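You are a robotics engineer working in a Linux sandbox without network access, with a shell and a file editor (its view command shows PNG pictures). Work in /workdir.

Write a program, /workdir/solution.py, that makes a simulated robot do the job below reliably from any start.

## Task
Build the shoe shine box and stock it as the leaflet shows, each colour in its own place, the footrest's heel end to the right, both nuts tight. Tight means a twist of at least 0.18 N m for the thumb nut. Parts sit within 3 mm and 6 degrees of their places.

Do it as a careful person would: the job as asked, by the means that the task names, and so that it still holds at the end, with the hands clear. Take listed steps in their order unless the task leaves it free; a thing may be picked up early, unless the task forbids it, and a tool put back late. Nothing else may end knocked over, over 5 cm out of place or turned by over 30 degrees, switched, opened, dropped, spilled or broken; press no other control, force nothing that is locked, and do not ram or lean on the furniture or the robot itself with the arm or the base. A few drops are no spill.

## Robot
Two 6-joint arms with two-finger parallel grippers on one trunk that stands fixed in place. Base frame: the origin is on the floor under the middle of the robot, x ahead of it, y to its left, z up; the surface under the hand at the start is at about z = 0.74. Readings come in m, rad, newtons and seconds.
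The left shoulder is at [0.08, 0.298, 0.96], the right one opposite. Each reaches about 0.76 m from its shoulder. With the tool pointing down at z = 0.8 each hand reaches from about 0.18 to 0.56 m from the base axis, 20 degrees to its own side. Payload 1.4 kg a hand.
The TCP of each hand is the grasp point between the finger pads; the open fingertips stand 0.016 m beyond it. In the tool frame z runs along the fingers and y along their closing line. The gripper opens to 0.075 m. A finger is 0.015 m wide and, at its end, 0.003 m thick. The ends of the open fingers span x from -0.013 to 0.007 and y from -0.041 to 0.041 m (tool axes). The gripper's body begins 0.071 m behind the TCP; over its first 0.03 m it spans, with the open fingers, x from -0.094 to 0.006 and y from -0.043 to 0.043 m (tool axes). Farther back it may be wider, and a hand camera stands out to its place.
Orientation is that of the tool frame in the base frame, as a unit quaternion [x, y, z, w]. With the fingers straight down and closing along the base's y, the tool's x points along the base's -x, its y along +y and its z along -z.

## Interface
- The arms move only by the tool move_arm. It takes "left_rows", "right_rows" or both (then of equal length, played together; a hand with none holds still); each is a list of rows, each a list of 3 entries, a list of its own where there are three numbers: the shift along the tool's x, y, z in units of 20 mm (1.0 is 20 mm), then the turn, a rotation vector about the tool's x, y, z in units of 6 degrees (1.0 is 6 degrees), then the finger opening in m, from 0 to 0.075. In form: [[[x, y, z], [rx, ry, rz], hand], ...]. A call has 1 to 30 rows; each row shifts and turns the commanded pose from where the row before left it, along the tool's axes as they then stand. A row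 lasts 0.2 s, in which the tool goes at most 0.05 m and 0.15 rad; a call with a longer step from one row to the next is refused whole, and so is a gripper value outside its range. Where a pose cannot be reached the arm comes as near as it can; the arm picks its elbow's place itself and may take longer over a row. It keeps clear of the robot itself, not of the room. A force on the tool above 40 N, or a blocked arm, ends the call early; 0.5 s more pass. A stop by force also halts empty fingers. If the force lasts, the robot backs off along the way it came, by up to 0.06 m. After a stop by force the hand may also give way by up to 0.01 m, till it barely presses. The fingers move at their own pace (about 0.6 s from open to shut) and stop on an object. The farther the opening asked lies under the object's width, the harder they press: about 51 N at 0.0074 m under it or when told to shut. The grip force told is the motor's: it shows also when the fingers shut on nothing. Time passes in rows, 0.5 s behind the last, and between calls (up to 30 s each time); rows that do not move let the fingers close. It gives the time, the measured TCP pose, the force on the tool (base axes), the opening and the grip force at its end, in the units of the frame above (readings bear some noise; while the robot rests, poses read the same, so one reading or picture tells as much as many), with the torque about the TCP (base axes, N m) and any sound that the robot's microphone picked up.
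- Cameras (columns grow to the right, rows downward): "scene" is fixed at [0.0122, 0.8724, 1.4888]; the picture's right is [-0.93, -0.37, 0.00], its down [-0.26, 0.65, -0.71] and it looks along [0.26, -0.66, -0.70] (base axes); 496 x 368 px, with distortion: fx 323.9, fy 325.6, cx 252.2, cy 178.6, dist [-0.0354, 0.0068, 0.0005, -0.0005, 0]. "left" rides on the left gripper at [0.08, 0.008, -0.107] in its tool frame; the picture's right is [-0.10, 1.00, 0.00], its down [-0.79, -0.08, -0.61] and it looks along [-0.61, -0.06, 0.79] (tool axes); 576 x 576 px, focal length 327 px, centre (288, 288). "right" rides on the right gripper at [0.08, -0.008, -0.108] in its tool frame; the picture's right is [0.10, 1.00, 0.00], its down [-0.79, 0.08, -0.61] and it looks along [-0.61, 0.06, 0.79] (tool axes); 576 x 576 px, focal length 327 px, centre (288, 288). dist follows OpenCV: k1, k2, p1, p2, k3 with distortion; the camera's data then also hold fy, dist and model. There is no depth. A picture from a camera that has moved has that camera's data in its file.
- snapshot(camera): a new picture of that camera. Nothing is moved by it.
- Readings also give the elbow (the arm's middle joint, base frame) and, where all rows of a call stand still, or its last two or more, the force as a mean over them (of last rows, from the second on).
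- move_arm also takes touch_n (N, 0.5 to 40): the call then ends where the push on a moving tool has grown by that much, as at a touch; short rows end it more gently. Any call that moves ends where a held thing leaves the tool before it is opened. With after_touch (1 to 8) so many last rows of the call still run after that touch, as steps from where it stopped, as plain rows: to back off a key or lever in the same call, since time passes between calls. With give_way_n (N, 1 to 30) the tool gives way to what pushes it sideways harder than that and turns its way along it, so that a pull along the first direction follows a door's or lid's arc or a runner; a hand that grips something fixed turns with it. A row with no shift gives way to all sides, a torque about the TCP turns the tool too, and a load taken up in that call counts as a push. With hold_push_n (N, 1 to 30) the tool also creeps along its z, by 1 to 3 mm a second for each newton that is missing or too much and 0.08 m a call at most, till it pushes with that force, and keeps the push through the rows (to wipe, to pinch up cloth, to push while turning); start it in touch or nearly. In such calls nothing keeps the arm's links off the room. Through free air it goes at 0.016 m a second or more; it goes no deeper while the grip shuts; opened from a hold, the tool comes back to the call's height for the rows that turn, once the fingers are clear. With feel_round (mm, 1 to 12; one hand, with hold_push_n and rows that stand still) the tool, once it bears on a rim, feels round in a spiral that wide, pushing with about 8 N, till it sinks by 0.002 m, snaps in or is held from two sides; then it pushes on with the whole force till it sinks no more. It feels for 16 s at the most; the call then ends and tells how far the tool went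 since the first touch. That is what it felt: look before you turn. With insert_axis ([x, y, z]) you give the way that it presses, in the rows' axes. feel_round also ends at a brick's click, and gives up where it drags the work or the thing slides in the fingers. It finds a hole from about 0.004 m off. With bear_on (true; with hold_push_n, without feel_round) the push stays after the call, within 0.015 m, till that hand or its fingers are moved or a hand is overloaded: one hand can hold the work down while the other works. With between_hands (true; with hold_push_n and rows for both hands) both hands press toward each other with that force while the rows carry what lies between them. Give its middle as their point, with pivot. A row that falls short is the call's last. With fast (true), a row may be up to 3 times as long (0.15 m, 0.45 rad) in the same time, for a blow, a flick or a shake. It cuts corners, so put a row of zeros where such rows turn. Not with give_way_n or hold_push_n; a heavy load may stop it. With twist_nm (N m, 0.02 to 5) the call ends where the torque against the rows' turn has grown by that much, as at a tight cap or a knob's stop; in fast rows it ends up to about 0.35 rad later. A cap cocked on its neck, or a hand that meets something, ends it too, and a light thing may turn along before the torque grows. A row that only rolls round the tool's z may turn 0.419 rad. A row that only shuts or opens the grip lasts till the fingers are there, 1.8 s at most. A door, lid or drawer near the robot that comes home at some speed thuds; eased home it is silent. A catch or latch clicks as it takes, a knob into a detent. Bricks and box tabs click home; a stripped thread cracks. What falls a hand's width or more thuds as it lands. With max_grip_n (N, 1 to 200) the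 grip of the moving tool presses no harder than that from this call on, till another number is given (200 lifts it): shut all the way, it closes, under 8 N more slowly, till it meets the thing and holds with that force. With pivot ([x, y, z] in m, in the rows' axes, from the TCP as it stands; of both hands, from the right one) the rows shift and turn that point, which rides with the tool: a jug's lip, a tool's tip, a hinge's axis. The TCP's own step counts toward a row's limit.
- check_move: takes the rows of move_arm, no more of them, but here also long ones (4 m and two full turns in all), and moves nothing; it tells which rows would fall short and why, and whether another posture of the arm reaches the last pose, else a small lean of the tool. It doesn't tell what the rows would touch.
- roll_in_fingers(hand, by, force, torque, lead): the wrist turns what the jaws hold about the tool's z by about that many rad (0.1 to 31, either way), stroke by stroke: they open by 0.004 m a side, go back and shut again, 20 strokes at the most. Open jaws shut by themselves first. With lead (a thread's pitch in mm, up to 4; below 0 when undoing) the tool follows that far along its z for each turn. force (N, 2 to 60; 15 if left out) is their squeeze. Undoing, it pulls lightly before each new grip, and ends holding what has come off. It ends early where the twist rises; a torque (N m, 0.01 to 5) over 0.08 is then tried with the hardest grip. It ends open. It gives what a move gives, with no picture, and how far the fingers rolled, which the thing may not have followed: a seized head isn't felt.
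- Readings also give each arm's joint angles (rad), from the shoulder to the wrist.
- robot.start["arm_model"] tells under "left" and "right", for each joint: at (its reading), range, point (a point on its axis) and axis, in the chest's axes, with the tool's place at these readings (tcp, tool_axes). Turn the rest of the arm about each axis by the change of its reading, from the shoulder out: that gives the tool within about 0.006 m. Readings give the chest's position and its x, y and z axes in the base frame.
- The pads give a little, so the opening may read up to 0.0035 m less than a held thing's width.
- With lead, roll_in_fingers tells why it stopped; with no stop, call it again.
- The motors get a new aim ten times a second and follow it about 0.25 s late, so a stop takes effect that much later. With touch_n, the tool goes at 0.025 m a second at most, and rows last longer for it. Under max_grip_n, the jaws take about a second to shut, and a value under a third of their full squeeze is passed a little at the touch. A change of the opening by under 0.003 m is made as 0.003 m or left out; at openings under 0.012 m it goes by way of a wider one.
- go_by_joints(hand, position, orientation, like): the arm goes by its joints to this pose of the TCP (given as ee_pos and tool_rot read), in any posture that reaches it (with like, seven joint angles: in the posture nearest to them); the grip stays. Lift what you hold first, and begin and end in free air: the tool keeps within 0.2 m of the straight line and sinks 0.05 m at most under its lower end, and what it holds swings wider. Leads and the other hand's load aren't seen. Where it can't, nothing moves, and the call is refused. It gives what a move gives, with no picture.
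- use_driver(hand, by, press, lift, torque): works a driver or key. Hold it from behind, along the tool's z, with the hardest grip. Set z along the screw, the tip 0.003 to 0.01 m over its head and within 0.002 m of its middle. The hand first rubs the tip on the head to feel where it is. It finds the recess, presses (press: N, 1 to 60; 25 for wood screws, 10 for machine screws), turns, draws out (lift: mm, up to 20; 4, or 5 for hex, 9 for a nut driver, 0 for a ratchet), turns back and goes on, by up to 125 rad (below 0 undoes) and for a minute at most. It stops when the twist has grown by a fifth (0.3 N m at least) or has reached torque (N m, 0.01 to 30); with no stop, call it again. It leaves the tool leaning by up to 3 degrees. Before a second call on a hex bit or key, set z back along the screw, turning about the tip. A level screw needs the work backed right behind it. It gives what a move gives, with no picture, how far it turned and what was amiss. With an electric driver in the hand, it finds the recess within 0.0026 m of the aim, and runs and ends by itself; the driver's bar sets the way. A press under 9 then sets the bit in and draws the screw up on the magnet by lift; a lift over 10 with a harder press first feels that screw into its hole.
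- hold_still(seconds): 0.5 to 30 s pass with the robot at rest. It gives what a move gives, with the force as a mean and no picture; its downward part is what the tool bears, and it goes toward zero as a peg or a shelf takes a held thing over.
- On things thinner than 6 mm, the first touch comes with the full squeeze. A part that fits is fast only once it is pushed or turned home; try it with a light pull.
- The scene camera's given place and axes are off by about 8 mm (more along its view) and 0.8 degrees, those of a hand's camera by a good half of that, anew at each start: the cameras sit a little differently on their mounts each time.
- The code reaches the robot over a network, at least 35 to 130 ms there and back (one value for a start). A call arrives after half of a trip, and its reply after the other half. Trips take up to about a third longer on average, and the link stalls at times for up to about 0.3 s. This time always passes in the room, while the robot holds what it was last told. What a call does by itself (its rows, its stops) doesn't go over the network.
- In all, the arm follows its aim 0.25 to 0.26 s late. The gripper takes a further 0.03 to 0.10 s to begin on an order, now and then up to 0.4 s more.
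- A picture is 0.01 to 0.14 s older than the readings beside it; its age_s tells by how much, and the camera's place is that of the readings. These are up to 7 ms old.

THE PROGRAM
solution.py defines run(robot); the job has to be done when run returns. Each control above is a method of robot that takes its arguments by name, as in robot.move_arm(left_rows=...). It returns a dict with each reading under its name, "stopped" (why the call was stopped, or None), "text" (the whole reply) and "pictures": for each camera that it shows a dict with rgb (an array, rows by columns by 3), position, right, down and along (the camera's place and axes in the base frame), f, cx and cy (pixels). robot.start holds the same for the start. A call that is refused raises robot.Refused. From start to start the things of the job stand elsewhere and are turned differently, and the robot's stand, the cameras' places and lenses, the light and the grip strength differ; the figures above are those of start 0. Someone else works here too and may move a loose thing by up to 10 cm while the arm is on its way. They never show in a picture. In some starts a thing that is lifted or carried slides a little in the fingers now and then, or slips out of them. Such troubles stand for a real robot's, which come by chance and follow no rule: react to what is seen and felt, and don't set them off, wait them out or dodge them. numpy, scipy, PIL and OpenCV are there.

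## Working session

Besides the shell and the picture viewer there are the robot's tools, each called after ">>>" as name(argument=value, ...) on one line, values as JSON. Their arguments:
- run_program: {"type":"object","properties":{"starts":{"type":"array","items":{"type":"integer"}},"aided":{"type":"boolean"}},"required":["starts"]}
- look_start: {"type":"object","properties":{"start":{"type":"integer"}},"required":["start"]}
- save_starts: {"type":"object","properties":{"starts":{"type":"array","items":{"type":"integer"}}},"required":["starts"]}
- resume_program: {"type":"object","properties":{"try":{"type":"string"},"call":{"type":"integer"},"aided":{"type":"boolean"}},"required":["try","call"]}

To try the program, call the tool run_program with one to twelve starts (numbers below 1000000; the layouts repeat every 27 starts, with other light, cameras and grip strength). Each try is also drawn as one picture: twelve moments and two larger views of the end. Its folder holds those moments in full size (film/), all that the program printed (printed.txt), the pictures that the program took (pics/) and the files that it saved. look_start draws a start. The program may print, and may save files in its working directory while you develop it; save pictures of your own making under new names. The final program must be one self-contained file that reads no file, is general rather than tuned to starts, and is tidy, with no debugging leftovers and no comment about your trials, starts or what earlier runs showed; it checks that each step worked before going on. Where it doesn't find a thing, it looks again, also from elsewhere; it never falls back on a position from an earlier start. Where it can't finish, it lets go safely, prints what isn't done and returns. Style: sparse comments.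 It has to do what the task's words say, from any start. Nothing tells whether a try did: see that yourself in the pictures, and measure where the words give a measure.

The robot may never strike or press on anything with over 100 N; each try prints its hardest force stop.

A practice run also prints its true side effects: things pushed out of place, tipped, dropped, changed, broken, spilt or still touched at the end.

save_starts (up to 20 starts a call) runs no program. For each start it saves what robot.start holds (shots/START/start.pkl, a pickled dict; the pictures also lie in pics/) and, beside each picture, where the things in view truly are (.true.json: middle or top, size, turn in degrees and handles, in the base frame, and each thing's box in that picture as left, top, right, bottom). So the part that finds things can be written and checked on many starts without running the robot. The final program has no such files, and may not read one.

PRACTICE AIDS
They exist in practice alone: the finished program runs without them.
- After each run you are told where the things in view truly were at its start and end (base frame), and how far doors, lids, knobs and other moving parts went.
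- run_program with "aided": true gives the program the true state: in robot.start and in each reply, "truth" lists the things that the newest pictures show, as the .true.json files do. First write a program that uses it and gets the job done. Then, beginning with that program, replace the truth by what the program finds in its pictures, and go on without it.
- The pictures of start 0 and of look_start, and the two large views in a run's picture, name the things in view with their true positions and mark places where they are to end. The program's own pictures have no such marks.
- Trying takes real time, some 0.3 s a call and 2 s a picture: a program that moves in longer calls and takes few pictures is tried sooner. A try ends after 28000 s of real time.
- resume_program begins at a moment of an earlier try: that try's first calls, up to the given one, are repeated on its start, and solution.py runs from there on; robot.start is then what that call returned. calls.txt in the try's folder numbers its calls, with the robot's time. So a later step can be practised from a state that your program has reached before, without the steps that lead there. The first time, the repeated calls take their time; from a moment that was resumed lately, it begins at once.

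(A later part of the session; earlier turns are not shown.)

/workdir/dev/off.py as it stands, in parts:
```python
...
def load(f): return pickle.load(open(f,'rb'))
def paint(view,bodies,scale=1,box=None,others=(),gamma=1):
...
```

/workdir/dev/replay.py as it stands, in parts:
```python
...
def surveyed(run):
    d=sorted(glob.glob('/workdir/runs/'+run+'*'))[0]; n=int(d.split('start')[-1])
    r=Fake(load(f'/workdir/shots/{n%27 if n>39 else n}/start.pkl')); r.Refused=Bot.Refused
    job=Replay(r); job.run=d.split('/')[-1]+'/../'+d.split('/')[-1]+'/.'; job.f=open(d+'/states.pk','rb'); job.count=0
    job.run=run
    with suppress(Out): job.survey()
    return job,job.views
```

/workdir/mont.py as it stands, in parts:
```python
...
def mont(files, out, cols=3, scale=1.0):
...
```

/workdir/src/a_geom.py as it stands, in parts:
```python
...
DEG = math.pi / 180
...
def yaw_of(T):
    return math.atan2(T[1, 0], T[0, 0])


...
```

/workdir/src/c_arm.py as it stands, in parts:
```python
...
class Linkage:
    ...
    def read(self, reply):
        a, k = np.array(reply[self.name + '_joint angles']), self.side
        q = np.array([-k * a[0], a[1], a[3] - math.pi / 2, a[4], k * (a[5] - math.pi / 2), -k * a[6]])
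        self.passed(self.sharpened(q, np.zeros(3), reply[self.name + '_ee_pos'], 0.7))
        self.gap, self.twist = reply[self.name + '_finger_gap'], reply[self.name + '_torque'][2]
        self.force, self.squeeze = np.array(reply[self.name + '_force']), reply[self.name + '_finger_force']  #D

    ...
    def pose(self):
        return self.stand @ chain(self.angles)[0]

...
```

```bash
cd /workdir && cat src/d_vision.py; cat dev/replay.py dev/finder.py
```

```text
# ---------------------------------------------------------------- pictures

LINEAR = ((np.arange(256) / 255) ** 2.2).astype(np.float32)
BINS, ROWS = 8, 400

# Colours as logarithms, relative to the table's: brightness, red over blue, and green over both.
PAINTS = {'table': (-0.1, 0.04, 0.02), 'tray': (-1.1, -0.44, 0.03), 'walnut': (-1.8, 1.06, -0.1), 'beech': (-1.05, 1.08, 0.12),
          'brass': (-1.2, 2.03, 0.6), 'black': (-2.5, -0.14, -0.04), 'chestnut': (-1.8, 1.31, -0.12), 'mocha': (-1.6, 0.75, -0.11),
          'oxblood': (-1.55, 1.56, -0.92), 'cream': (0.2, 0.2, 0.07), 'white': (-0.25, -0.21, -0.05), 'teal': (-1.35, -1.56, 0.55),
          'green': (-1.9, -0.49, 0.9), 'blue': (-1.9, -1.62, -0.22), 'bristle': (-1.2, 0.45, 0.09)}
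TONES = np.array([[1 / 3, 1, -0.5], [1 / 3, 0, 1], [1 / 3, -1, -0.5]], np.float32)
TONE_LOW, TONE_STEP, TONE_COUNT = np.array([-4.2, -2.6, -1.5]), np.array([0.3, 0.05, 0.025]), (20, 112, 120)


def bell(x, width):
    return np.exp(-0.5 * (x / width) ** 2) / width


@cache
def paint_density(paint):
    """How often a paint shows in each cell of colour, given shade and gloss."""
    cells = TONE_LOW + (np.indices(TONE_COUNT).reshape(3, -1).T + 0.5) * TONE_STEP
    bright, *hue = PAINTS[paint]
    full, way = norm(hue), unit(hue)
    along, across = cells[:, 1:] @ way, cells[:, 1:] @ (-way[1], way[0])
    faded = sum(w * bell(along - k * full, 0.07 + 0.11 * full) for k, w in ((0.35, 0.08), (0.7, 0.22), (1.1, 0.7)))
    return (bell(cells[:, 0] - bright, 0.85) * bell(across, 0.035 + 0.035 * full) * faded).astype(np.float32)


@cache
def paint_table(paint):
    """For each cell of colour, the chance that it is this paint rather than the background."""
    rivals = sum(paint_density(p) * (0.5 if p in ('table', 'tray') else 0.06) for p in PAINTS if p != paint)
    return paint_density(paint) / (paint_density(paint) + rivals + 0.2)


def table_colour(views):
    pixels = np.vstack([v.light[4::8, 4::8].reshape(-1, 3) for v in views])
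    pale = pixels[pixels.min(1) > 0.5 * pixels.max(1)]
    return np.median(pale[pale.sum(1) > np.median(pale.sum(1))], axis=0)


class View:
    """A hand camera's picture, with where it was taken from and what of the robot stood in it."""

    def __init__(self, arm, picture, far_arm):
        self.arm, self.rgb = arm, np.asarray(picture['rgb'])[:ROWS]
        self.f, self.centre = picture['f'], np.array([picture['cx'], picture['cy']]) - 0.5
        self.size = np.array(self.rgb.shape[1::-1])
        self.light = cv2.GaussianBlur(LINEAR[self.rgb], (0, 0), 0.7)
        self.q, self.slack, self.gap = arm.q, arm.slack, arm.gap
        self.far_arm, self.fitted = far_arm, False
        self.refresh()

    def refresh(self):
        self.tool = self.arm.pose
        self.pose = self.tool @ self.arm.lens

    def robot(self, hand=True):
        return [(make_hand(round(self.gap / MM)), self.tool, -1.2 * MM)] * hand + self.far_arm + [(make_trunk(), np.eye(4), 0)]

    @property
    def eye(self):
        return self.pose[:3, 3]

    def project(self, points):
        x = (points - self.eye) @ self.pose[:3, :3]
        z = x[..., 2:]
        return np.where(z > 0.03, x[..., :2] / np.maximum(z, 0.03) * self.f + self.centre, -999.0)

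    def rays(self, uv):
        return np.concatenate([(uv - self.centre) / self.f, np.ones_like(uv[..., :1])], -1) @ self.pose[:3, :3].T

    def within(self, uv, margin=3):
        return ((uv > margin) & (uv < self.size - 1 - margin)).all(-1)

    def sees(self, points, bodies, margin=3):
        """Which points are in the picture and behind neither the robot nor the (shape, pose, shrink) bodies."""
        ok = self.within(self.project(points), margin)
        for shape, pose, shrink in bodies:
            if ok.any():
                back = inv(pose)
                ok[ok] = ~shape.hides(apply(back, self.eye), apply(back, points[ok]), shrink)
        return ok

    def flow(self, points, origin):
        """Pixel motion (n, 2, 6) of the points for a nudge about origin."""
        R = self.pose[:3, :3]
        x = (points - self.eye) @ R
        D = (R.T[None, :2] - (x[:, :2] / x[:, 2:])[:, :, None] * R.T[2]) * (self.f / x[:, 2])[:, None, None]
        return np.concatenate([D, cross((points - origin)[:, None], D)], 2)

    def normals(self, points, tangents):
        step = self.project(points + tangents * 1e-4) - self.project(points)
        return unit(step[..., ::-1] * (1, -1))

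    @cached_property
    def edge_distance(self):
        """For each direction of edge, every pixel's distance to the nearest such edge, in quarter pixels."""
        image = cv2.GaussianBlur(self.light, (0, 0), 0.7) ** 0.45 * 255
        gx, gy = cv2.Sobel(image, cv2.CV_32F, 1, 0), cv2.Sobel(image, cv2.CV_32F, 0, 1)
        best = (gx * gx + gy * gy).argmax(2)[..., None]
        gx, gy = (np.take_along_axis(g, best, 2)[..., 0] for g in (gx, gy))
        edge = cv2.Canny(gx.astype(np.int16), gy.astype(np.int16), 14, 28, L2gradient=True) > 0
        way = np.arctan2(gy, gx) * (BINS / math.pi)
        maps = [cv2.distanceTransform((~(edge & (np.abs(wrap(way - k, BINS)) < 0.95))).astype(np.uint8), cv2.DIST_L2, 3)
                for k in range(BINS)]
        return (np.minimum(maps, 63.75) * 4).astype(np.uint8)

    def closeness(self, uv, normals, spread):
        """From 0 to 1, how near each pixel is to an edge that runs across its normal."""
        way = np.rint(np.arctan2(normals[..., 1], normals[..., 0]) * (BINS / math.pi)).astype(int) % BINS
        u, v = (np.clip(uv[..., k] + 0.5, 0, self.size[k] - 1).astype(int) for k in (0, 1))
        return np.exp(-0.5 * (np.arange(256) / 4 / spread) ** 2).astype(np.float32)[self.edge_distance[way, v, u]]

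    def edges_near(self, uv, normals, reach):
        """The offset along each normal of the likeliest edge within reach, and how clear it is."""
        s = np.arange(-reach - 1, reach + 1.01, 0.5)
        along = normals[:, ::-1] * (1, -1)
        grid = (uv[:, None, None] + normals[:, None, None] * s[:, None, None]
                + along[:, None, None] * np.array([[-1.0], [0], [1]])).reshape(len(uv), -1, 2).astype(np.float32)
        line = cv2.remap(self.light, grid, None, cv2.INTER_CUBIC, borderMode=cv2.BORDER_REPLICATE)
        line = line.reshape(len(uv), len(s), 3, 3).mean(2)
        slope = np.linalg.norm(line[:, 2:] - line[:, :-2], axis=2)
        clear = (slope * 116 / (np.maximum(line[:, 1:-1].mean(2), 0) + 0.004) ** 0.55)[:, 1:-1]
        before, here, after, s = slope[:, :-2], slope[:, 1:-1], slope[:, 2:], s[2:-2]
        merit = np.where((here >= before) & (here > after), np.sqrt(clear) * np.exp(-0.5 * (s / (0.6 * reach)) ** 2), 0)
        at = np.arange(len(uv)), merit.argmax(1)
        bend = np.minimum(before[at] - 2 * here[at] + after[at], -1e-9)
        shift = s[at[1]] + np.clip(0.25 * (before[at] - after[at]) / bend, -0.3, 0.3)
        return shift, np.where((merit[at] > 0) & (clear[at] > 3), np.minimum(clear[at] / 12, 1), 0)

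    @cached_property
    def cells(self):
        cell = ((np.log(self.light / self.arm.white + 0.015) @ TONES - TONE_LOW) / TONE_STEP).astype(np.int32)
        return np.ravel_multi_index(cell.transpose(2, 0, 1), TONE_COUNT, mode='clip').astype(np.int32)

    def likeness(self, *paints):
        return np.max([paint_table(p) for p in paints], axis=0)[self.cells]

    @cached_property
    def open_air(self):
        """Where the picture shows the table top and what stands on it."""
        rays = self.rays(np.indices(self.size // 4).T * 4 + 1.5).reshape(-1, 3)
        ends = self.eye + rays * ((TABLE - self.eye[2]) / np.minimum(rays[:, 2:], -0.15))
        free = self.sees(ends, self.robot(), 0) & (rays[:, 2] < -0.15)
        free = cv2.erode(free.reshape(self.size[::-1] // 4).astype(np.float32), np.ones((3, 3)))
        return cv2.resize(free, tuple(self.size.tolist()))

    def evidence(self, thing, known):
        """Per pixel, the logarithm of its likeness to the thing's paints times a weight, and that weight."""
        weight, like = self.open_air.copy(), self.likeness(*thing.paints)
        for other in (t for t in known if t.paints):
            mask = np.zeros(weight.shape, np.uint8)
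            for hull in other.shape.hulls:
                x = (apply(other.pose, hull) - self.eye) @ self.pose[:3, :3]
                if x[:, 2].min() > 0.02:
                    corners = cv2.convexHull(np.rint(x[:, :2] / x[:, 2:] * self.f + self.centre).astype(np.int32))
                    cv2.fillConvexPoly(mask, corners, 1)
                    cv2.polylines(mask, [corners], True, 1, 3)
            inside = mask > 0
            own = np.max([paint_table(p) for p in other.paints], axis=0)[self.cells[inside]]
            weight[inside] *= 1 - np.minimum(1, 2.5 * own)
        return np.dstack([np.log(0.2 + cv2.GaussianBlur(like, (0, 0), 1.2)) * weight, weight])

    def on_plane(self, image, corner, cell, size):
        """The image as it falls on a grid in the xy plane of the corner's frame."""
        K = np.array([[self.f, 0, self.centre[0]], [0, self.f, self.centre[1]], [0, 0, 1]])
        H = K @ self.pose[:3, :3].T @ np.c_[corner[:3, :2] * cell, corner[:3, 3] - self.eye]
        return cv2.warpPerspective(image, H, size, flags=cv2.INTER_LINEAR | cv2.WARP_INVERSE_MAP)

    def patches(self, shape, pose, bodies):
        """For each paint of a shape, the pixels that should show it."""
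        uv = self.project(apply(pose, np.vstack(shape.hulls)))
        lo, hi = np.clip([uv.min(0), uv.max(0)], 4, self.size - 5).astype(int)
        step = int(math.sqrt(np.prod(hi - lo) / 500)) + 1
        uv = np.mgrid[lo[0]:hi[0]:step, lo[1]:hi[1]:step].reshape(2, -1).T
        if not len(uv):
            return []
        back, rays = inv(pose), self.rays(uv.astype(float))
        depths = shape.entry(apply(back, self.eye), apply(back, self.eye + rays), 0.7 * MM)
        hit = np.isfinite(depths.min(0))
        hit[hit] = self.sees(self.eye + rays[hit] * depths.min(0)[hit, None], bodies)
        paints = np.array([p or '' for p in shape.paints])[depths.argmin(0)]
        return [(p, tuple(uv[hit & (paints == p)].T[::-1])) for p in set(paints[hit]) if p]


class Outline:
    """The edges of a shape that a view should show, for finding the nudge that lays them on the picture."""

    def __init__(self, view, shape, pose, others, margin=3):
        self.view, self.origin = view, pose[:3, 3]
        p, t, w = shape.outline(apply(inv(pose), view.eye))
        p, t = apply(pose, p), t @ pose[:3, :3].T
        ok = w > 0
        ok[ok] = view.sees(p[ok], [(shape, pose, 0.25 * MM)] + others, margin)
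        self.points, self.tangents, self.weights = p[ok], t[ok], w[ok]
        self.count = float(self.weights.sum())
        if self.count:
            self.uv, self.flow = view.project(self.points), view.flow(self.points, self.origin)
            self.normals = view.normals(self.points, self.tangents)

    def metric(self):
        return np.einsum('nij,nik->jk', self.flow, self.flow) / len(self.flow)

    def score(self, nudges, spread, most=140):
        k = slice(None, None, len(self.uv) // most + 1)
        uv = self.uv[k] + (nudges @ self.flow[k].reshape(-1, 6).T).reshape(len(nudges), -1, 2)
        near = np.where(self.view.within(uv, 1), self.view.closeness(uv, self.normals[k], spread), 0.3)
        return near @ self.weights[k] / self.weights[k].sum()

    def equations(self, reach):
        """Normal equations for a further nudge, and the weight of the edges that were met closely."""
        shift, clear = self.view.edges_near(self.uv, self.normals, reach)
        J = np.einsum('ni,nij->nj', self.normals, self.flow)
        w = self.weights * clear / (1 + (shift / (0.25 * reach)) ** 2)
        met = float(self.weights @ (np.minimum(2 * clear, 1) * np.exp(-0.5 * (shift / 0.7) ** 2)))
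        w *= min(1, 0.1 + 12 / max(w.sum(), 1)) / 0.35 ** 2
        return J.T @ (J * w[:, None]), J.T @ (w * shift), met


class Match:
    """The nudge, within the covariance S, that best lays a shape on its edges in some views."""

    def __init__(self, views, shape, pose, S, others):
        self.views, self.shape, self.start, self.S, self.others = views, shape, pose, S, others
        self.quality = self.count = self.surprise = 0.0
        self.nudge = np.zeros(6)
        best = None
        for guess in self._guesses():
            trial = self._settle(guess)
            if trial and (best is None or trial[0] > best[0]):
                best = trial
        if best:
            _, self.quality, self.count, self.surprise, self.nudge, self.H, self.g = best
        self.pose = nudged(pose, self.nudge)

    def _outlines(self, d, margin=3):
        pose = nudged(self.start, d)
        found = (Outline(v, self.shape, pose, self.others(v), margin) for v in self.views)
        return [o for o in found if o.count > 3]

    def _guesses(self):
        outlines = self._outlines(np.zeros(6))
        if not outlines:
            return []
        counts = np.array([o.count for o in outlines])
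        counts /= counts.sum()
        metric = sum(o.metric() * c for o, c in zip(outlines, counts))
        values, vectors = np.linalg.eigh(self.S)
        root = vectors * np.sqrt(np.maximum(values, 0))
        gains, axes = np.linalg.eigh(root.T @ metric @ root)
        root, gains = root @ axes, np.sqrt(np.maximum(gains, 1e-9))
        if gains[-1] < 0.6:
            return [np.zeros(6)]
        rng = np.random.default_rng(0)
        radius = gains[-1]
        u = rng.normal(size=(int(np.clip(250 * radius, 300, 2500)), 6)) * np.minimum(1.4, 0.4 + 2.5 * gains / radius)
        while True:
            radius *= 0.45
            d = u @ root.T
            merit = sum(o.score(d, max(0.9, 0.55 * radius)) * c for o, c in zip(outlines, counts)) - 0.003 * (u * u).sum(1)
            u = u[np.argsort(-merit)]
            kept = []
            for row in u[:400]:
                if len(kept) < 24 and (not kept or (((row - kept) * gains) ** 2).sum(1).min() > max(0.7, 0.5 * radius) ** 2):
                    kept.append(row)
            if radius < 0.6:
                break
            u = np.repeat(kept, 40, 0)
            u += rng.normal(size=u.shape) * np.minimum(0.6, 0.7 * radius / gains) * (np.arange(len(u)) % 40 > 0)[:, None]
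        chosen = kept[:1]
        for row in kept:
            if len(chosen) < 3 and (((row - chosen) * gains) ** 2).sum(1).min() > 2.0 ** 2:
                chosen.append(row)
        return np.array(chosen) @ root.T

    def _settle(self, d):
        for reach in (3.5, 2.5, 2, 2):
            outlines = self._outlines(d)
            if not outlines:
                return None
            H, g, met = (sum(x) for x in zip(*(o.equations(reach) for o in outlines)))
            g = g + H @ d
            u = np.linalg.solve(np.eye(6) + H @ self.S, g)
            d = self.S @ u
        count, surprise = sum(o.count for o in outlines), float(u @ d)
        return met / (count + 5) - 0.003 * surprise, met / count, count, surprise, d, H, g


class Thing:
    """A rigid thing; its pose is kept relative to what carries it: the room, the box or a hand."""

    folds = 1

    def __init__(self, name, shape, colour=None):
        self.name, self.shape, self.colour = name, shape, colour
        self.parent = self.local = None

    @property
    def pose(self):
        return self.parent.pose @ self.local if self.parent else self.local

    def paint_of(self, paint):
        return {'own': self.colour, 'tuft': 'bristle' if self.colour == 'beech' else 'black'}.get(paint, paint)

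    @property
    def paints(self):
        return {self.paint_of(p) for p in self.shape.paints if p}

    def nudge(self, d):
        if self.local is not None:
            self.local = nudged(self.local, d)

    def sway(self, point, size):
        A = self.parent.sway(point, size) if self.parent else np.zeros((6, size))
        R = self.parent.pose[:3, :3] if self.parent else np.eye(3)
        A[:, self.span] = moved_to(point, self.pose[:3, 3]) @ np.kron(np.eye(2), R)
        return A


class Belief:
    """A Kalman filter over the arms' errors and the poses of all things."""

    FLOOR = np.diag([0.1 * MM] * 3 + [0.0006] * 3) ** 2

    def __init__(self, arms, things):
        self.members, spreads = arms + things, []
        for m in self.members:
            own = list(m.SPREAD) if m in arms else [0.0] * 6
            m.span = slice(len(spreads), len(spreads) + len(own))
            spreads += own
        self.P = np.diag(spreads) ** 2

    def reset(self, span, covariance):
        self.P[span], self.P[:, span] = 0, 0
        self.P[span, span] = covariance

    def widen(self, span, covariance):
        self.P[span, span] += covariance

    def shake(self, arm, scale=1):
        """Forget the small error that goes with one posture only."""
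        arm.errors[arm.JITTER] = 0
        start = arm.span.start + arm.JITTER.start
        self.reset(slice(start, start + 6), np.diag(scale * arm.SPREAD[arm.JITTER]) ** 2)

    def relative(self, view, thing):
        point, size = thing.pose[:3, 3], len(self.P)
        A = thing.sway(point, size) - view.arm.sway(point, size, True)
        return A, A @ self.P @ A.T + self.FLOOR

    def absorb(self, A, H, g):
        """Learn from the normal equations of a measured nudge."""
        PA = self.P @ A.T
        M = np.linalg.inv(np.eye(6) + H @ (A @ PA + self.FLOOR))
        d = PA @ M @ g
        self.P -= PA @ M @ H @ PA.T
        self.P = (self.P + self.P.T) / 2
        for m in self.members:
            m.nudge(d[m.span])
exec(open('/workdir/dev/mock.py').read())
class Out(Exception): pass
class Replay(Job):
    def travel(s,*a,**k): pass
    def park(s,*a): pass
    def lookout(s,*a): pass
    def call(s,*a,**k): return {}
    def picture(s,arm,strained=False):
        c,name,arms,things,P=pickle.load(s.f)
        if name!=arm.name or s.count>=16: raise Out
        for a,r in zip(s.arms,arms): a.q,a.slack,_,a.gap,a.opening=r
        s.count+=1; s.belief.shake(arm,1)
        return View(arm,pic(s.run,c),[(sh,T,-6*MM) for sh,T in s.other(arm).bodies()])
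    def find_parts(s,views):
        s.views=views; raise Out
def surveyed(run):
    d=sorted(glob.glob('/workdir/runs/'+run+'*'))[0]; n=int(d.split('start')[-1])
    r=Fake(load(f'/workdir/shots/{n%27 if n>39 else n}/start.pkl')); r.Refused=Bot.Refused
    job=Replay(r); job.run=d.split('/')[-1]+'/../'+d.split('/')[-1]+'/.'; job.f=open(d+'/states.pk','rb'); job.count=0
    job.run=run
    with suppress(Out): job.survey()
    return job,job.views
exec(open('/workdir/dev/replay.py').read())
rows=[]
def log(*a):
    if a[0]=='find': rows.append(a)
_find=Job.find
def find(s,part,*a,**k):
    rows.clear(); ok=_find(s,part,*a,**k)
    ms=[float(r[2].split()[-1]) for r in rows]
    k=int(np.argmax(ms)) if ms else -1
    if not ok or k>0 or ms[k]<.5 or part.kind=='upright' and 0: print('  ',part.name,ok,'rank',k,rows[k][2] if ms else '', np.round(rows[k][3]) if ms else '')
    return ok
Job.find=find
for r in sys.argv[1:]:
    t=time.time(); job,views=surveyed(r); print(r,len(views)); Job.find_parts(job,views); print('   %.0fs'%(time.time()-t))
```

```bash
cd /workdir && cat src/b_parts.py | sed -n 1,239p; cat dev/off.py dev/mock.py; cat dev/head.py; cat lg.sh mk.sh
```

```text
# ---------------------------------------------------------------- the kit

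TABLE, TRAY = 0.74, 0.744
STUD = 137.8 * MM * EZ


def make_box():
    s = Shape('walnut', 4.0)
    for limits in ((-140, 140, -97, -28, 0, 40), (-140, 140, 88, 97, 0, 40), (-140, 140, -97, 97, 0, 9)):
        s.block(*limits, edges=False)
    for k, y in ((1, 97), (-1, -97)):
        s.line((-140, y, 40), (140, y, 40))
        s.line((-140, y, 0), (140, y, 0), weight=0.2)
        s.block(k * 131.1, k * 140, -97, 97, 0, 40, edges=False)
        s.block(k * 140, k * 166, -30.8, 30.8, 0, 40, edges=False)
        s.path([(k * x, y) for x, y in ((140, -97), (140, -30.8), (166, -30.8), (166, 30.8), (140, 30.8), (140, 97))], 40)
        s.rectangle(k * 146.9, k * 159.55, -20.35, 20.35, 40)
        s.path([(k * x, y) for x, y in (
            (0, -28), (41.6, -28), (41.6, -32), (47.4, -32), (47.4, -28), (131.1, -28), (131.1, 27.1), (135.1, 27.1),
            (135.1, 32.9), (131.1, 32.9), (131.1, 88), (47.4, 88), (47.4, 92), (41.6, 92), (41.6, 88), (0, 88))], 40)
        s.path([(0, -28), (k * 131.1, -28), (k * 131.1, 88), (0, 88)], 9, 0.2)
        for x, y in ((140, 97), (140, -97), (166, 30.8), (166, -30.8)):
            s.line((k * x, y, 0), (k * x, y, 40), weight=0.7)
        for x, y in ((41.6, -28), (47.4, -28), (41.6, 88), (47.4, 88), (131.1, 27.1), (131.1, 32.9)):
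            s.line((k * x, y, 9), (k * x, y, 40), weight=0.5)
        for x, r in ((25, 20.85), (75.1, 20.85), (119.15, 6.6)):
            s.ring(k * x, -63.1, 40, r)
            s.bores.append((k * x, -63.1, r + 3))
        s.bores.append((k * 153.2, 0, 24))
    quarters = ([(x, y) for x in (30, 85, 115, 138) for y in (25, 70, 95)] + [(160, 15)],
                [(x, y) for x in (30, 90, 140) for y in (115, 135)] + [(x, y) for x in (165, 185) for y in (60, 100)] + [(190, 15)])
    s.probes = [np.array([(i * x, j * y, 22) for x, y in q for i in (1, -1) for j in (1, -1)]) * MM for q in quarters]
    return s.done()


def make_tray(half, holders):
    s = Shape('tray', 8.0)
    s.block(-173, 173, -half, half, 0, 3.7, edges=False)
    for k in (1, -1):
        s.block(-173, 173, k * half, k * (half - 3), 0, 11.7, edges=False)
        s.block(k * 173, k * 170, -half, half, 0, 11.7, edges=False)
        s.line((-161, k * half, 11.8), (161, k * half, 11.8))
        s.line((k * 173, 12 - half, 11.8), (k * 173, half - 12, 11.8))
    s.paint = None
    for x, y, length, width, height in holders:
        s.block(x - length / 2, x + length / 2, y - width / 2, y + width / 2, 4, 4 + height, edges=False)
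        s.bores.append((x, y, 25))
    return s.done()


PARTS_HOLDERS = ([(x, 99, 24, 23, 12) for x in (-100, 100)] + [(x, 55, 24, 24, 12) for x in (-115, -35, 35, 115)]
                 + [(x, 5, 54, 26, 16) for x in (30, 115)] + [(x, -75.5, 10, 70, 10) for x in (-110, 110)])
STOCK_HOLDERS = [(-139, y, 32, 32, 24) for y in (-50, 50)]


def make_leaflet():
    s = Shape(None, 12.0)
    up = np.array([math.sin(33 * DEG), 0, math.cos(33 * DEG)])
    corners = [EY * y + up * h for y, h in ((-210, 2), (210, 2), (210, 309), (-210, 309))]
    s.solid(corners + [(190, y, 0) for y in (-210, 210)])
    for a, b in zip(corners, corners[1:] + corners[:1]):
        s.line(a - EX, b - EX)
    for y in range(-202, 203, 101):
        s.line(EY * y + up * 8 - EX, EY * y + up * 276 - EX, weight=0.5)
    for h in (95, 186):
        s.line(EY * -202 + up * h - EX, EY * 202 + up * h - EX, weight=0.5)
    return s.done()


def make_divider(half, notches, notched_top):
    s = Shape('beech')
    t, height, mid = 2.5, 30.5, 15.2
    xs = [-half] + [x + k * 3 for x in notches for k in (-1, 1)] + [half]
    cut, whole = (height, 0) if notched_top else (0, height)
    s.block(-half, half, -t, t, *sorted((mid, whole)), edges=False)
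    for a, b in zip(xs[::2], xs[1::2]):
        s.block(a, b, -t, t, 0, height, edges=False)
        for y in (-t, t):
            s.line((a, y, cut), (b, y, cut), weight=0.6)
    for y in (-t, t):
        s.line((-half, y, whole), (half, y, whole), weight=0.6)
        for x in xs:
            s.line((x, y, cut), (x, y, whole if abs(x) == half else mid), weight=1.5)
        for x in notches:
            s.line((x - 3, y, mid), (x + 3, y, mid))
    for x, z in [(x, cut) for x in xs] + [(half, whole), (-half, whole)]:
        s.line((x, -t, z), (x, t, z), weight=2)
    return s.done()


def make_upright():
    s = Shape('beech')
    s.block(-8, 8, -25, 25, 29.3, 111.3, 1.3)
    s.paint = None
    s.block(-6, 6, -20, 20, 0, 30)
    s.step = 1.5
    s.rod(0, 0, 111, 136.8, 2.95, ends=(0, 0), weight=0.8)
    s.ring(0, 0, STUD[2] / MM, 2, weight=1.3)
    return s.done()


def make_footrest():
    s = Shape('walnut', 4.0)
    s.block(-168, 168, -25, 25, 0, 12)
    s.step = 2.0
    for x in (-153.3, 153.3):
        s.ring(x, 0, 12, 4)
    s.paint, s.step = 'black', 4.0
    arc = np.linspace(-90, 90, 11) * DEG
    heel = [(60.5, -21)] + [(105 + 20.3 * math.cos(a), 21 * math.sin(a)) for a in arc] + [(60.5, 21)]
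    half = [(19.9, 13), (17.7, 17.9), (13, 20.2), (-70.3, 24), (-120, 13), (-123.9, 10.7), (-125.3, 6.5)]
    for pad, z in ((heel, 25.7), (half + [(x, -y) for x, y in half[::-1]], 19.8)):
        s.path(pad + pad[:1], z)
        s.path(pad + pad[:1], 12, 0.5)
        s.solid([(x, y, h) for x, y in pad for h in (12, z)])
    return s.done()


def make_nut():
    s = Shape('brass', 2.0)
    s.rod(0, 0, 0.4, 11.6, 12.85, ends=(0, 0), weight=0.5)
    for z, face, weight in ((0, -1, 0.4), (12, 1, 1)):
        s.ring(0, 0, z, 12.55, face, weight=weight)
        s.ring(0, 0, z, 3.1, face)
    return s.done()


def make_jar():
    s = Shape(None)
    s.rod(0, 0, 0, 31, 19.8, 0.5, ends=(0.6, 0))
    for z in (7.2, 13.8):
        s.ring(0, 0, z, 19.8, -1)
    s.paint = 'own'
    s.rod(0, 0, 31.1, 46, 19.9, 1.2, ends=(0.3, 1))
    return s.done()


def make_dauber():
    s = Shape(None, 2.5)
    s.rod(0, 0, 0, 24, 6, ends=(1, 0))
    s.paint = 'own'
    s.rod(0, 0, 24, 56, 6, ends=(0, 0))
    s.rod(0, 0, 56, 64, 12.1, 0.7, ends=(1, 0))
    s.paint = 'tuft'
    s.rod(0, 0, 64, 78, 11.2, 2, ends=(0, 0.2), weight=0.3)
    return s.done()


def make_brush():
    s = Shape('own')
    s.block(-39, 39, -24, 24, 26, 48, 3.5)
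    s.paint = None
    s.block(-35, 35, -20, 20, 0, 27, weight=0.15)
    return s.done()


def make_carton():
    s = Shape('own')
    s.block(-39, 39, -24, 24, 0, 64)
    return s.done()


def make_flask():
    s = Shape('white')
    s.block(-39, 39, -24, 24, 0, 63.5, 4)
    s.paint = 'teal'
    s.rod(0, 0, 63.5, 83, 14.2, 1.5, ends=(0.7, 1))
    return s.done()


# ---------------------------------------------------------------- the robot's body

# Sections of a finger: z, x of its back edge, y of its inner face and of its outer face.
FINGER = ((15.4, -4.9, -0.5, 2.7), (6, -14.1, 0.05, 4.55), (-6, -24.9, 0.7, 6.4), (-20, -37.5, 1.5, 10.9),
          (-35, -50.4, 2.3, 17.3), (-48, -70.4, 3.0, 22.7), (-57, -93, 3.5, 24.5), (-67, -93, 3.7, 24.5))
FINGER_FRONT, PAD = 5.8, 8 * MM


def finger_rings(gap, side):
    return [np.array([(x, side * (gap * 500 + y), z) for x, y in
                      ((FINGER_FRONT, inner), (FINGER_FRONT, outer), (back, outer), (back, inner))])
            for z, back, inner, outer in FINGER]


@cache
def make_hand(gap_mm):
    s = Shape(None)
    for side in (1, -1):
        rings = finger_rings(gap_mm * MM, side)
        for i, j in ((0, 2), (2, 4), (4, 5), (5, 7)):
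            s.solid(np.vstack(rings[i:j + 1]))
        for a, b in zip(rings[:4], rings[1:5]):
            s.line(a[1], b[1])
            s.line(a[3], b[3])
        s.line(rings[0][0], rings[0][1], weight=2)
    s.block(-94, 6, -43, 43, -95, -64, edges=False)
    s.rod(-44, 0, -215, -95, 32, ends=(0, 0), weight=0)
    return s.done()


@cache
def hand_balls(gap_mm):
    """Balls (x, y, z, radius) that cover a hand with its camera; the fingers' come first."""
    balls, sections = [], np.array(FINGER[::-1])
    for z in (13.8, 10, 5.5, 0, -6, -13, -21, -31, -43, -57):
        back, inner, outer = (np.interp(z, sections[:, 0], sections[:, k]) for k in (1, 2, 3))
        r = (outer - inner) / 2
        for x in np.linspace(back + r, FINGER_FRONT - r, 1 + math.ceil((FINGER_FRONT - back - 2 * r) / (2 + 1.5 * r))):
            balls += [(x, side * (gap_mm / 2 + inner + r), z, r) for side in (1, -1)]
    balls += [(x, y, -80, 16) for x in (-81, -62, -44, -26, -7) for y in (-29, -10, 10, 29)]
    balls += [(-44, 0, z, r) for z, r in ((-115, 34), (-145, 36), (-175, 44))]
    balls += [(x, 0, -115, 12) for x in (0, 20, 40, 60)] + [(86, y, -116, 19) for y in (-7, 7)]
    return np.array(balls) * MM


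@cache
def make_stalk():
    s = Shape(None)
    s.block(-20, 80, -12, 12, -122, -108, edges=False)
    s.block(73, 99, -21, 21, -130, -102, edges=False)
    return s.done()


@cache
def make_link(length_mm, radius_mm):
    s = Shape(None)
    s.rod(0, 0, -radius_mm, length_mm + radius_mm, radius_mm, ends=(0, 0), weight=0)
    return s.done()


@cache
def make_trunk():
    s = Shape(None)
    s.block(-100, 182, -375, 375, 800, 895, edges=False)
    for y in (-300, 300):
        s.rod(60, y, 880, 1000, 62, ends=(0, 0), weight=0)
    return s.done()
import sys,pickle,glob,time,os
sys.path.insert(0,'/workdir')
for _f in sorted(glob.glob('/workdir/src/[a-y]_*.py')): exec(compile(open(_f).read(),_f,'exec'))
np.set_printoptions(precision=2,suppress=True,linewidth=200)
from mont import mont
def load(f): return pickle.load(open(f,'rb'))
def paint(view,bodies,scale=1,box=None,others=(),gamma=1):
    im=view.rgb[:,:,::-1]
    if gamma!=1: im=(255*(im/255.)**gamma).astype(np.uint8)
    im=cv2.resize(im,None,fx=scale,fy=scale,interpolation=cv2.INTER_CUBIC)
    for sh,T in bodies:
        o=Outline(view,sh,T,list(others)+[(s,P,.25*MM) for s,P in bodies if P is not T])
        if o.count:
            for p in o.uv: cv2.circle(im,tuple(((p+.5)*scale*16-8).astype(int).tolist()),8 if scale<2 else 12,(0,255,0),-1,cv2.LINE_AA,4)
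    if box: x0,y0,x1,y1=box;im=im[::-1,::-1][int(y0*scale):int(y1*scale),int(x0*scale):int(x1*scale)][::-1,::-1]
    return np.ascontiguousarray(im[::-1,::-1])
VERBOSE=True
def log(*a):
    if VERBOSE: print(*[(f'{x:.1f}' if isinstance(x,float) else (np.round(x,1) if isinstance(x,np.ndarray) else x)) for x in a])
class Fake:
    def __init__(s,start): s.start=start;s.next=None
    def snapshot(s,camera): return s.next
class _U(pickle.Unpickler):
    def persistent_load(s,k): return None if k=='robot' else globals()[k]
def _fat(s,d): s.__dict__.update(d);s.light=cv2.GaussianBlur(LINEAR[s.rgb],(0,0),.7)
View.__setstate__=_fat
Shape.bores=[]
def restore(path): return _U(open(path,'rb')).load()[1]
def last(n,name): return sorted(glob.glob(f'/workdir/runs/*_start{n}/{name}'))[-1]
import json
def pic(run,call):
    d=sorted(glob.glob('/workdir/runs/'+run+'*'))[0];fs=sorted((f for f in glob.glob(d+'/pics/*.png') if 'scene' not in f),key=lambda f:int(f.split('/')[-1].split('_')[0]))
    calls=[int(l.split()[0]) for l in open(d+'/calls.txt') if 'snapshot' in l]
    f=fs[len(fs)-len(calls)+calls.index(call)]
    j=json.load(open(f[:-4]+'.json')); j['rgb']=cv2.imread(f)[:,:,::-1].copy(); j['name']=f.split('_')[-1][:-4]
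    return j
def view_at(job,run,call):
    """Rebuilds the View of a snapshot call, setting the arm's joints from the camera's pose."""
    j=pic(run,call); arm=job.left if j['name']=='left' else job.right
    arm.q=solve_chain(inv(arm.foot)@camera_of(j)@inv(arm.mount))[0]
    job.robot=Fake(None); job.robot.next={'pictures':{arm.name:j}}
    return job.picture(arm)
def snaps(run):
    d=sorted(glob.glob('/workdir/runs/'+run+'*'))[0]
    return [int(l.split()[0]) for l in open(d+'/calls.txt') if 'snapshot' in l]
import traceback
def excuse():
    e=sys.exc_info()[1]
    return str(e) if isinstance(e,Trouble) else traceback.format_exc()
def at(run,call):
    """The job as it stood at a snapshot, with that view."""
    d=sorted(glob.glob('/workdir/runs/'+run+'*'))[0]; job=restore(d+'/box.pk'); f=open(d+'/states.pk','rb')
    while True:
        c,name,arms,things,P=pickle.load(f)
        if c>=call: break
    job.belief.P=P; all_=job.arms+job.things
    for a,r in zip(job.arms,arms): a.q,a.slack,a.errors,a.gap,a.opening=r; a.held=None; a.aim=a.q
    for t,(n,col,loc,par,seat) in zip(job.things,things):
        t.name,t.colour,t.local,t.parent,t.seat=n,col,loc,None if par is None else all_[par],seat
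        if par is not None and par<2: all_[par].held=t
        if isinstance(t,Part): g=Part(t.kind); t.usual,t.spare,t.shape,t.weight=g.usual,g.spare,g.shape,g.weight
    arm=job.left if name=='left' else job.right
    return job,View(arm,pic(run,c),[(s,T,-6*MM) for s,T in job.other(arm).bodies()])
exec(open('/workdir/dev/off.py').read())
CALLS=[0]
def save(*a): pass
class Bot:
    class Refused(Exception): pass
class Mock(Job):
    """Kinematics only: no contacts, and every fit succeeds."""
    n=0; clock=0; want=0.026; turns=0
    def call(s,control,**k):
        s.n+=1; s.clock+=.7
        for a in s.arms:
            if k.get('hand')==a.name: a.cmd=a.q
            rows=k.get(a.name+'_rows')
            if rows:
                assert len(rows)<=30; s.clock+=.2*len(rows)
                T=chain(a.cmd)[0]
                for sh,w,g in rows:
                    assert norm(sh)<=2.5 and norm(w)*6*DEG<=.15
                    T=T@frame(np.array(sh)*.02,turn(np.array(w)*6*DEG)); a.cmd=aim=solve_chain(T)[0]
                    aim=aim-(a.held.weight*droop(aim) if a.held else 0); a.passed(np.clip(a.q,aim-a.drag*.9,aim+a.drag*.9))
                a.gap=g or s.want; a.twist=.4
        stop=None
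        if 'twist_nm' in k:
            s.turns+=1; stop='torque' if s.turns%3==0 else None
        return {'stopped':stop,'text':''}
    def grasp(s,arm,part,grasp,width,skew=(0,0)): s.want=width; Job.grasp(s,arm,part,grasp,width,skew)
    def hand_over(s,part,leg): s.want=leg.taker.width; Job.hand_over(s,part,leg)
    def picture(s,arm,*a): s.n+=1; return View(arm,dict(rgb=np.zeros((576,576,3),np.uint8),f=327,cx=288,cy=288),[])
    def track(s,*a,**k): return True
    def refit(s,v,part,starts,S):
        if len(starts)<4: s.put(part,starts[0],S,part.parent)
    def nut_height(s,arm,nut): Job.nut_height(s,arm,nut); return .001
def fresh(job,cls=Mock):
    for p in job.parts+[job.box]:
        f=Part(p.kind); p.usual,p.spare,p.squeeze,p.shape=f.usual,f.spare,f.squeeze,f.shape; p.tight=False; p.weight=f.weight; p.last=getattr(p,'last',None)
    for a in job.arms: a.load,a.drag,a.bias=0,MM*np.array([5.3,13.5,8,6,6.7,6.6]),np.zeros(6)
    job.berth=job.box.pose; job.left.cmd=job.left.aim; job.right.cmd=job.right.aim; job.__class__=cls; job.robot=Bot
    return job
def only(*keys):
    global log
    def log(*a):
        if a[0] in keys: print(*[(f'{x:.1f}' if isinstance(x,float) else (np.round(x,1) if isinstance(x,np.ndarray) else x)) for x in a])
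if __name__=='__main__' and sys.argv[0].endswith('mock.py'):
    only('TROUBLE','stroke',*os.environ.get('K','').split())
    for run in sys.argv[1:]:
        job=fresh(restore(glob.glob(f'/workdir/runs/{run}*/box.pk')[0])); print(run); t=time.time()
        for step in job.open_steps(): job.install(*step)
        print(job.n,'calls',round(job.clock),'s',round(time.time()-t),'cpu')
        job.wind_up()


import pickle, time, os, sys, json
np.set_printoptions(precision=1, suppress=True, linewidth=200)
LOG = open('log.txt', 'w'); T0 = time.time(); CALLS = [0, 0.0]
def log(*a):
    print(f'[{CALLS[0]}]', *[(f'{x:.1f}' if isinstance(x, float) else (np.round(x, 1) if isinstance(x, np.ndarray) else x)) for x in a], file=LOG, flush=True)
class Spy:
    def __init__(s, robot): s.r = robot; s.start = robot.start; s.Refused = robot.Refused; s.truth = robot.start.get('truth'); s.last = None
    def __getattr__(s, name):
        f = getattr(s.r, name)
        def g(**k):
            CALLS[0] += 1
            out = f(**k)
            if out.get('truth'): s.truth = out['truth']
            if name != 'snapshot':
                s.last = out
                extra = [l for l in out['text'].split('\n') if l and not re.match(r'(clock|left_|right_|chest|truth|\w+ joints allow)', l)]
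                if extra: log('  said', name, ' | '.join(extra)[:330])
            return out
        return g
class Pk(pickle.Pickler):
    def persistent_id(s, o):
        if isinstance(o, Spy): return 'robot'
        if isinstance(o, type) and globals().get(o.__name__) is o and o.__module__ == Spy.__module__: return o.__name__
def save(name, obj):
    with open(name + '.pk', 'wb') as f: Pk(f).dump((CALLS[0], obj))
    log('saved', name, f'{time.time() - T0:.0f}s cpu {time.process_time():.0f}s')
def restore(path, robot):
    u = pickle.Unpickler(open(path, 'rb'))
    class U(pickle.Unpickler):
        def persistent_load(s, k): return robot if k == 'robot' else globals()[k]
    CALLS[0], obj = U(open(path, 'rb')).load()
    return obj
def _lean(s):
    return {k: v for k, v in s.__dict__.items() if k not in ('light', 'edge_distance', 'cells', 'open_air')}
def _fat(s, d):
    s.__dict__.update(d); s.light = cv2.GaussianBlur(LINEAR[s.rgb], (0, 0), 0.7)
View.__getstate__, View.__setstate__ = _lean, _fat
import re, traceback
def excuse():
    e = sys.exc_info()[1]
    return str(e) if isinstance(e, Trouble) else traceback.format_exc()
STATES = open('states.pk', 'wb')
_picture = World.picture
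def _pictured(s, arm, *a, **k):
    v = _picture(s, arm, *a, **k)
    all_ = s.arms + s.things
    pickle.dump((CALLS[0], arm.name, [(x.q, x.slack, x.errors.copy(), x.gap, x.opening) for x in s.arms],
                 [(t.name, t.colour, t.local, None if t.parent is None else all_.index(t.parent), getattr(t, 'seat', None)) for t in s.things], s.belief.P), STATES); STATES.flush()
    return v
World.picture = _pictured
import threading
def watchdog(seconds):
    t = threading.Timer(seconds, lambda: (log('WATCHDOG'), os._exit(1))); t.daemon = True; t.start()
#!/bin/sh
d=$(ls -d /workdir/runs/$1* | head -1); tail -${4:-6} $d/printed.txt; grep -E "$2" $d/log.txt | sed 's/  */ /g; s/\[ /[/g; s/the commanded pose is now the measured one//' | cut -c1-${3:-150}
#!/bin/sh
cd /workdir; cat src/[a-z]_*.py dev/head.py "$@" > solution.py; python3 -m py_compile solution.py && wc -l solution.py
```

```bash
cd /workdir && ./lg.sh 027_start24 "tray|find .*divider" 170 70
```

```text
50 calls; missing []
[20] tray q 0.58 n 196 [374. 442. 739.7] 11.5
[20] tray q 0.54 n 208 [338.8 433.6 738.5] 11.9
[20] tray q 0.46 n 207 [386.2 380.2 739.6] 11.6
[20] tray q 0.64 n 411 [492.7 -223.9 739.6] 9.7
[20] tray q 0.47 n 335 [418.7 -237.9 737.7] 9.7
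[20] tray q 0.41 n 358 [479.4 -157.1 740.7] 9.7
[20] track left parts tray q 0.80 n 80 s 10 [-14.9 -8. -0.1 0.1 -0. 33.6]
[20] track left stock tray q 0.81 n 54 s 2 [-0.2 7.3 0. -0.1 -0.1 -8.9]
[20] track left parts tray q 0.59 n 30 s 26 [1.5 2.5 -0.2 1. -0.6 -7. ]
[20] track left stock tray q 0.81 n 46 s 2 [-0.4 0.3 0.3 -1. 1.6 1. ]
[20] track left parts tray q 0.37 n 64 s 7 [1.2 0.9 -0.6 -0.4 0.1 1.6]
[20] track left stock tray q 0.72 n 88 s 5 [0. -0.2 0.9 -2.2 -0.7 -0.3]
[20] track left parts tray q 0.43 n 58 s 12 [1.7 1.4 0.1 0.7 -0.5 -0.4]
[20] track left stock tray q 0.59 n 94 s 8 [-0.3 -0.3 0.6 -0.6 1.7 0.9]
[20] track right parts tray q 0.57 n 78 s 11 [-2.4 -1.7 1.8 0.7 4.5 1.6]
[20] track right stock tray q 0.44 n 108 s 3 [0.2 -0.4 -0. -0.3 -0.6 -1.4]
[20] track right parts tray q 0.57 n 65 s 15 [2.2 1.3 0.6 1.2 3.4 -1. ]
[20] track right stock tray q 0.43 n 138 s 4 [-1. -1.4 0.5 -0.5 -0.4 -2.5]
[20] track right parts tray q 0.52 n 41 s 2 [-0.5 0. 0.1 -0.3 0.8 0.4]
[20] track right stock tray q 0.50 n 134 s 13 [-2. -1.9 1.6 -1.9 0.9 -3. ]
[20] track right stock tray q 0.66 n 142 s 16 [0.1 0.8 -0.6 0.3 -1.8 -2.2]
[38] track left parts tray q 0.79 n 80 s 11 [-0. -0.4 -0.7 0.1 -0.9 1.7]
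[38] track left stock tray q 0.81 n 54 s 1 [-0. -0.2 0.2 -0.2 -0. -0.1]
[38] track left parts tray q 0.60 n 30 s 4 [0.2 0.5 0.1 0.4 -0.1 -0.7]
[38] track left stock tray q 0.82 n 46 s 1 [-0. 0.1 -0.1 -0.3 0.2 0.3]
[38] track left parts tray q 0.28 n 64 s 2 [-0. 0.2 -0.4 -0.2 -0. 0.4]
[38] track left stock tray q 0.72 n 87 s 3 [0.2 -0.1 0.4 -1.3 -0.6 0.2]
[38] track left parts tray q 0.42 n 58 s 12 [0.9 0.8 0.5 1.5 -1. -1.3]
[38] track left stock tray q 0.59 n 94 s 6 [-0.2 -0.2 0.5 -0.5 1.1 0.6]
[38] track right parts tray q 0.56 n 78 s 4 [-0.5 -0. 0.6 0.5 1.1 0.1]
[38] track right stock tray q 0.41 n 109 s 4 [-0. -0.9 0.3 -0.5 -0.4 -1.1]
[38] track right parts tray q 0.54 n 41 s 0 [-0.2 0. -0. -0.1 0.2 0.2]
[38] track right stock tray q 0.39 n 134 s 13 [-1.1 -1.3 0.9 -1. 0.1 -1.4]
[38] track right stock tray q 0.67 n 142 s 10 [-0.1 0.5 -0.5 0.4 -0.7 -1.3]
[38] track right parts tray q 0.52 n 63 s 9 [1. 0.3 0.8 1.4 2.5 -1.3]
[38] track right stock tray q 0.43 n 138 s 3 [-0.3 -0.7 0.1 0.1 -0.5 -1.1]
[38] track left parts tray q 0.19 n 135 s 1 [0.2 0.1 -0.2 0.3 -0.5 -1.2]
[38] track left stock tray q 0.82 n 68 s 3 [-0.9 0.1 -0.4 0.8 -1.2 -1.6]
[38] track right stock tray q 0.46 n 103 s 5 [-0.8 -0.1 -0.3 1. 1.5 -2.5]
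[38] track right stock tray q 0.58 n 110 s 11 [0.4 0.5 -0.6 1.3 -0.5 0.5]
[38] track left parts tray q 0.43 n 105 s 18 [1.4 -0.8 -0.8 -1. -0.3 0.3]
[38] track right stock tray q 0.39 n 115 s 2 [-0.2 -0.3 0.2 0.2 0.4 -1.7]
[38] track right stock tray q 0.68 n 83 s 12 [-0.6 -2.4 -0.4 -4.1 0.6 -1.6]
[38] track left parts tray q 0.61 n 72 s 6 [1.7 -0.8 0.2 -1.8 -2.5 0.1]
[38] track left parts tray q 0.33 n 103 s 7 [1.2 1.1 0.1 1.9 -3.4 2. ]
[38] find long divider 0.41 q 0.54 n 884 tint 0.85 m 0.42 [344.5 545.4 745.5] [0. -0. 1.] 13.3
[38] find long divider 0.38 q 0.61 n 821 tint 0.81 m 0.51 [360.7 502.2 746.3] [0. -0. 1.] 13.2
[38] find long divider 0.37 q 0.53 n 867 tint 0.85 m 0.39 [363.2 549.4 745.7] [0. -0. 1.] 13.2
[38] find long divider 0.34 q 0.46 n 868 tint 0.76 m 0.28 [404.2 558.9 745.7] [0. -0. 1.] 13.2
[38] find long divider 0.34 q 0.46 n 934 tint 0.66 m 0.25 [299.6 534.4 745.9] [0. -0. 1.] 13.2
[38] find long divider 0.33 q 0.45 n 822 tint 0.68 m 0.25 [409.9 515. 743.8] [0. -0. 1.] 13.8
[38] find long divider 0.32 q 0.51 n 871 tint 0.68 m 0.31 [326. 494.4 746.4] [0. -0. 1.] 13.1
[38] find long divider 0.31 q 0.44 n 851 tint 0.61 m 0.21 [441.4 568. 745.6] [0. -0. 1.] 13.3
[38] find long divider 0.27 q 0.44 n 941 tint 0.54 m 0.20 [265. 525.4 746. ] [-0. -0. 1.] 13.4
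[38] find short divider 0.48 q 0.53 n 563 tint 0.91 m 0.44 [281. 530. 745.9] [0. -0. 1.] 13.3
[38] find short divider 0.46 q 0.53 n 514 tint 0.91 m 0.43 [320.9 539.4 745.9] [0. -0. 1.] 13.1
[38] find short divider 0.44 q 0.52 n 456 tint 0.84 m 0.39 [420.8 562.5 745.8] [0. -0. 1.] 13.3
[38] find short divider 0.43 q 0.52 n 511 tint 0.91 m 0.40 [335.9 542.9 745.9] [0. -0. 1.] 13.2
[38] find short divider 0.42 q 0.52 n 465 tint 0.92 m 0.41 [370.7 550.2 746.2] [0. 0. 1.] 12.8
[38] find short divider 0.34 q 0.48 n 366 tint 0.64 m 0.26 [451. 569.9 741.7] [-0. 0. 1.] 13.4
[38] find short divider 0.33 q 0.52 n 474 tint 0.84 m 0.37 [412. 560.2 745.8] [0. -0. 1.] -166.9
[38] find short divider 0.33 q 0.46 n 460 tint 0.62 m 0.25 [248.2 522.7 744.5] [0.1 -0. 1. ] 15.9
[38] find short divider 0.30 q 0.54 n 497 tint 0.89 m 0.41 [303.8 535.6 745.8] [0. -0. 1.] -166.9
[38] find short divider 0.44 q 0.52 n 467 tint 0.83 m 0.38 [411.9 559.7 745.8] [0. 0. 1.] 13.0
[38] find short divider 0.42 q 0.55 n 433 tint 0.84 m 0.43 [421.7 562.7 745.8] [0. -0. 1.] 13.6
[38] find short divider 0.36 q 0.55 n 421 tint 0.91 m 0.44 [370.9 551. 745.7] [0. -0. 1.] 13.1
[38] find short divider 0.30 q 0.46 n 383 tint 0.62 m 0.24 [456. 571.9 741.6] [0. 0. 1.] 13.9
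[38] find short divider 0.29 q 0.57 n 433 tint 0.91 m 0.46 [358.7 548.2 745.8] [0. -0. 1.] 13.1
[38] find short divider 0.22 q 0.47 n 341 tint 0.63 m 0.24 [455.7 572.5 741.7] [0. 0. 1.] 14.3
[38] find short divider 0.21 q 0.60 n 428 tint 0.93 m 0.50 [332.8 541.9 746. ] [0. -0. 1.] 13.0
```

```bash
cd /workdir && export OMP_NUM_THREADS=1 OPENBLAS_NUM_THREADS=1 && cat > tmp/t1.py <<'E'
exec(open('/workdir/dev/replay.py').read())
VERBOSE=False
job,views=surveyed(sys.argv[1])
ims=[paint(v,[(t.shape,t.pose) for t in [job.box]+job.trays]) for v in views]
mont([ims[k] for k in map(int,sys.argv[2:])],'/workdir/tmp/a.png',3,1)
for t in job.trays+[job.box]: print(t.name,t.pose[:3,3]*1e3,yaw_of(t.pose)/DEG)
E
python3 tmp/t1.py 027_start24 0 1 2 3 4 5 12 13 14; python3 - <<'E'
import json,glob
for f in glob.glob('/workdir/shots/24/pics/*.true.json')[:1]:
    for t in json.load(open(f)): print(t if not isinstance(t,dict) else {k:t[k] for k in t if k!='box'})
E
```

```text
parts tray [363.07 435.24 739.56] 13.029108705196645
stock tray [ 492.7  -216.96  740.37] 9.69216726434096
box [495.25 122.6  740.  ] -84.84916699578439
time_s
things
```

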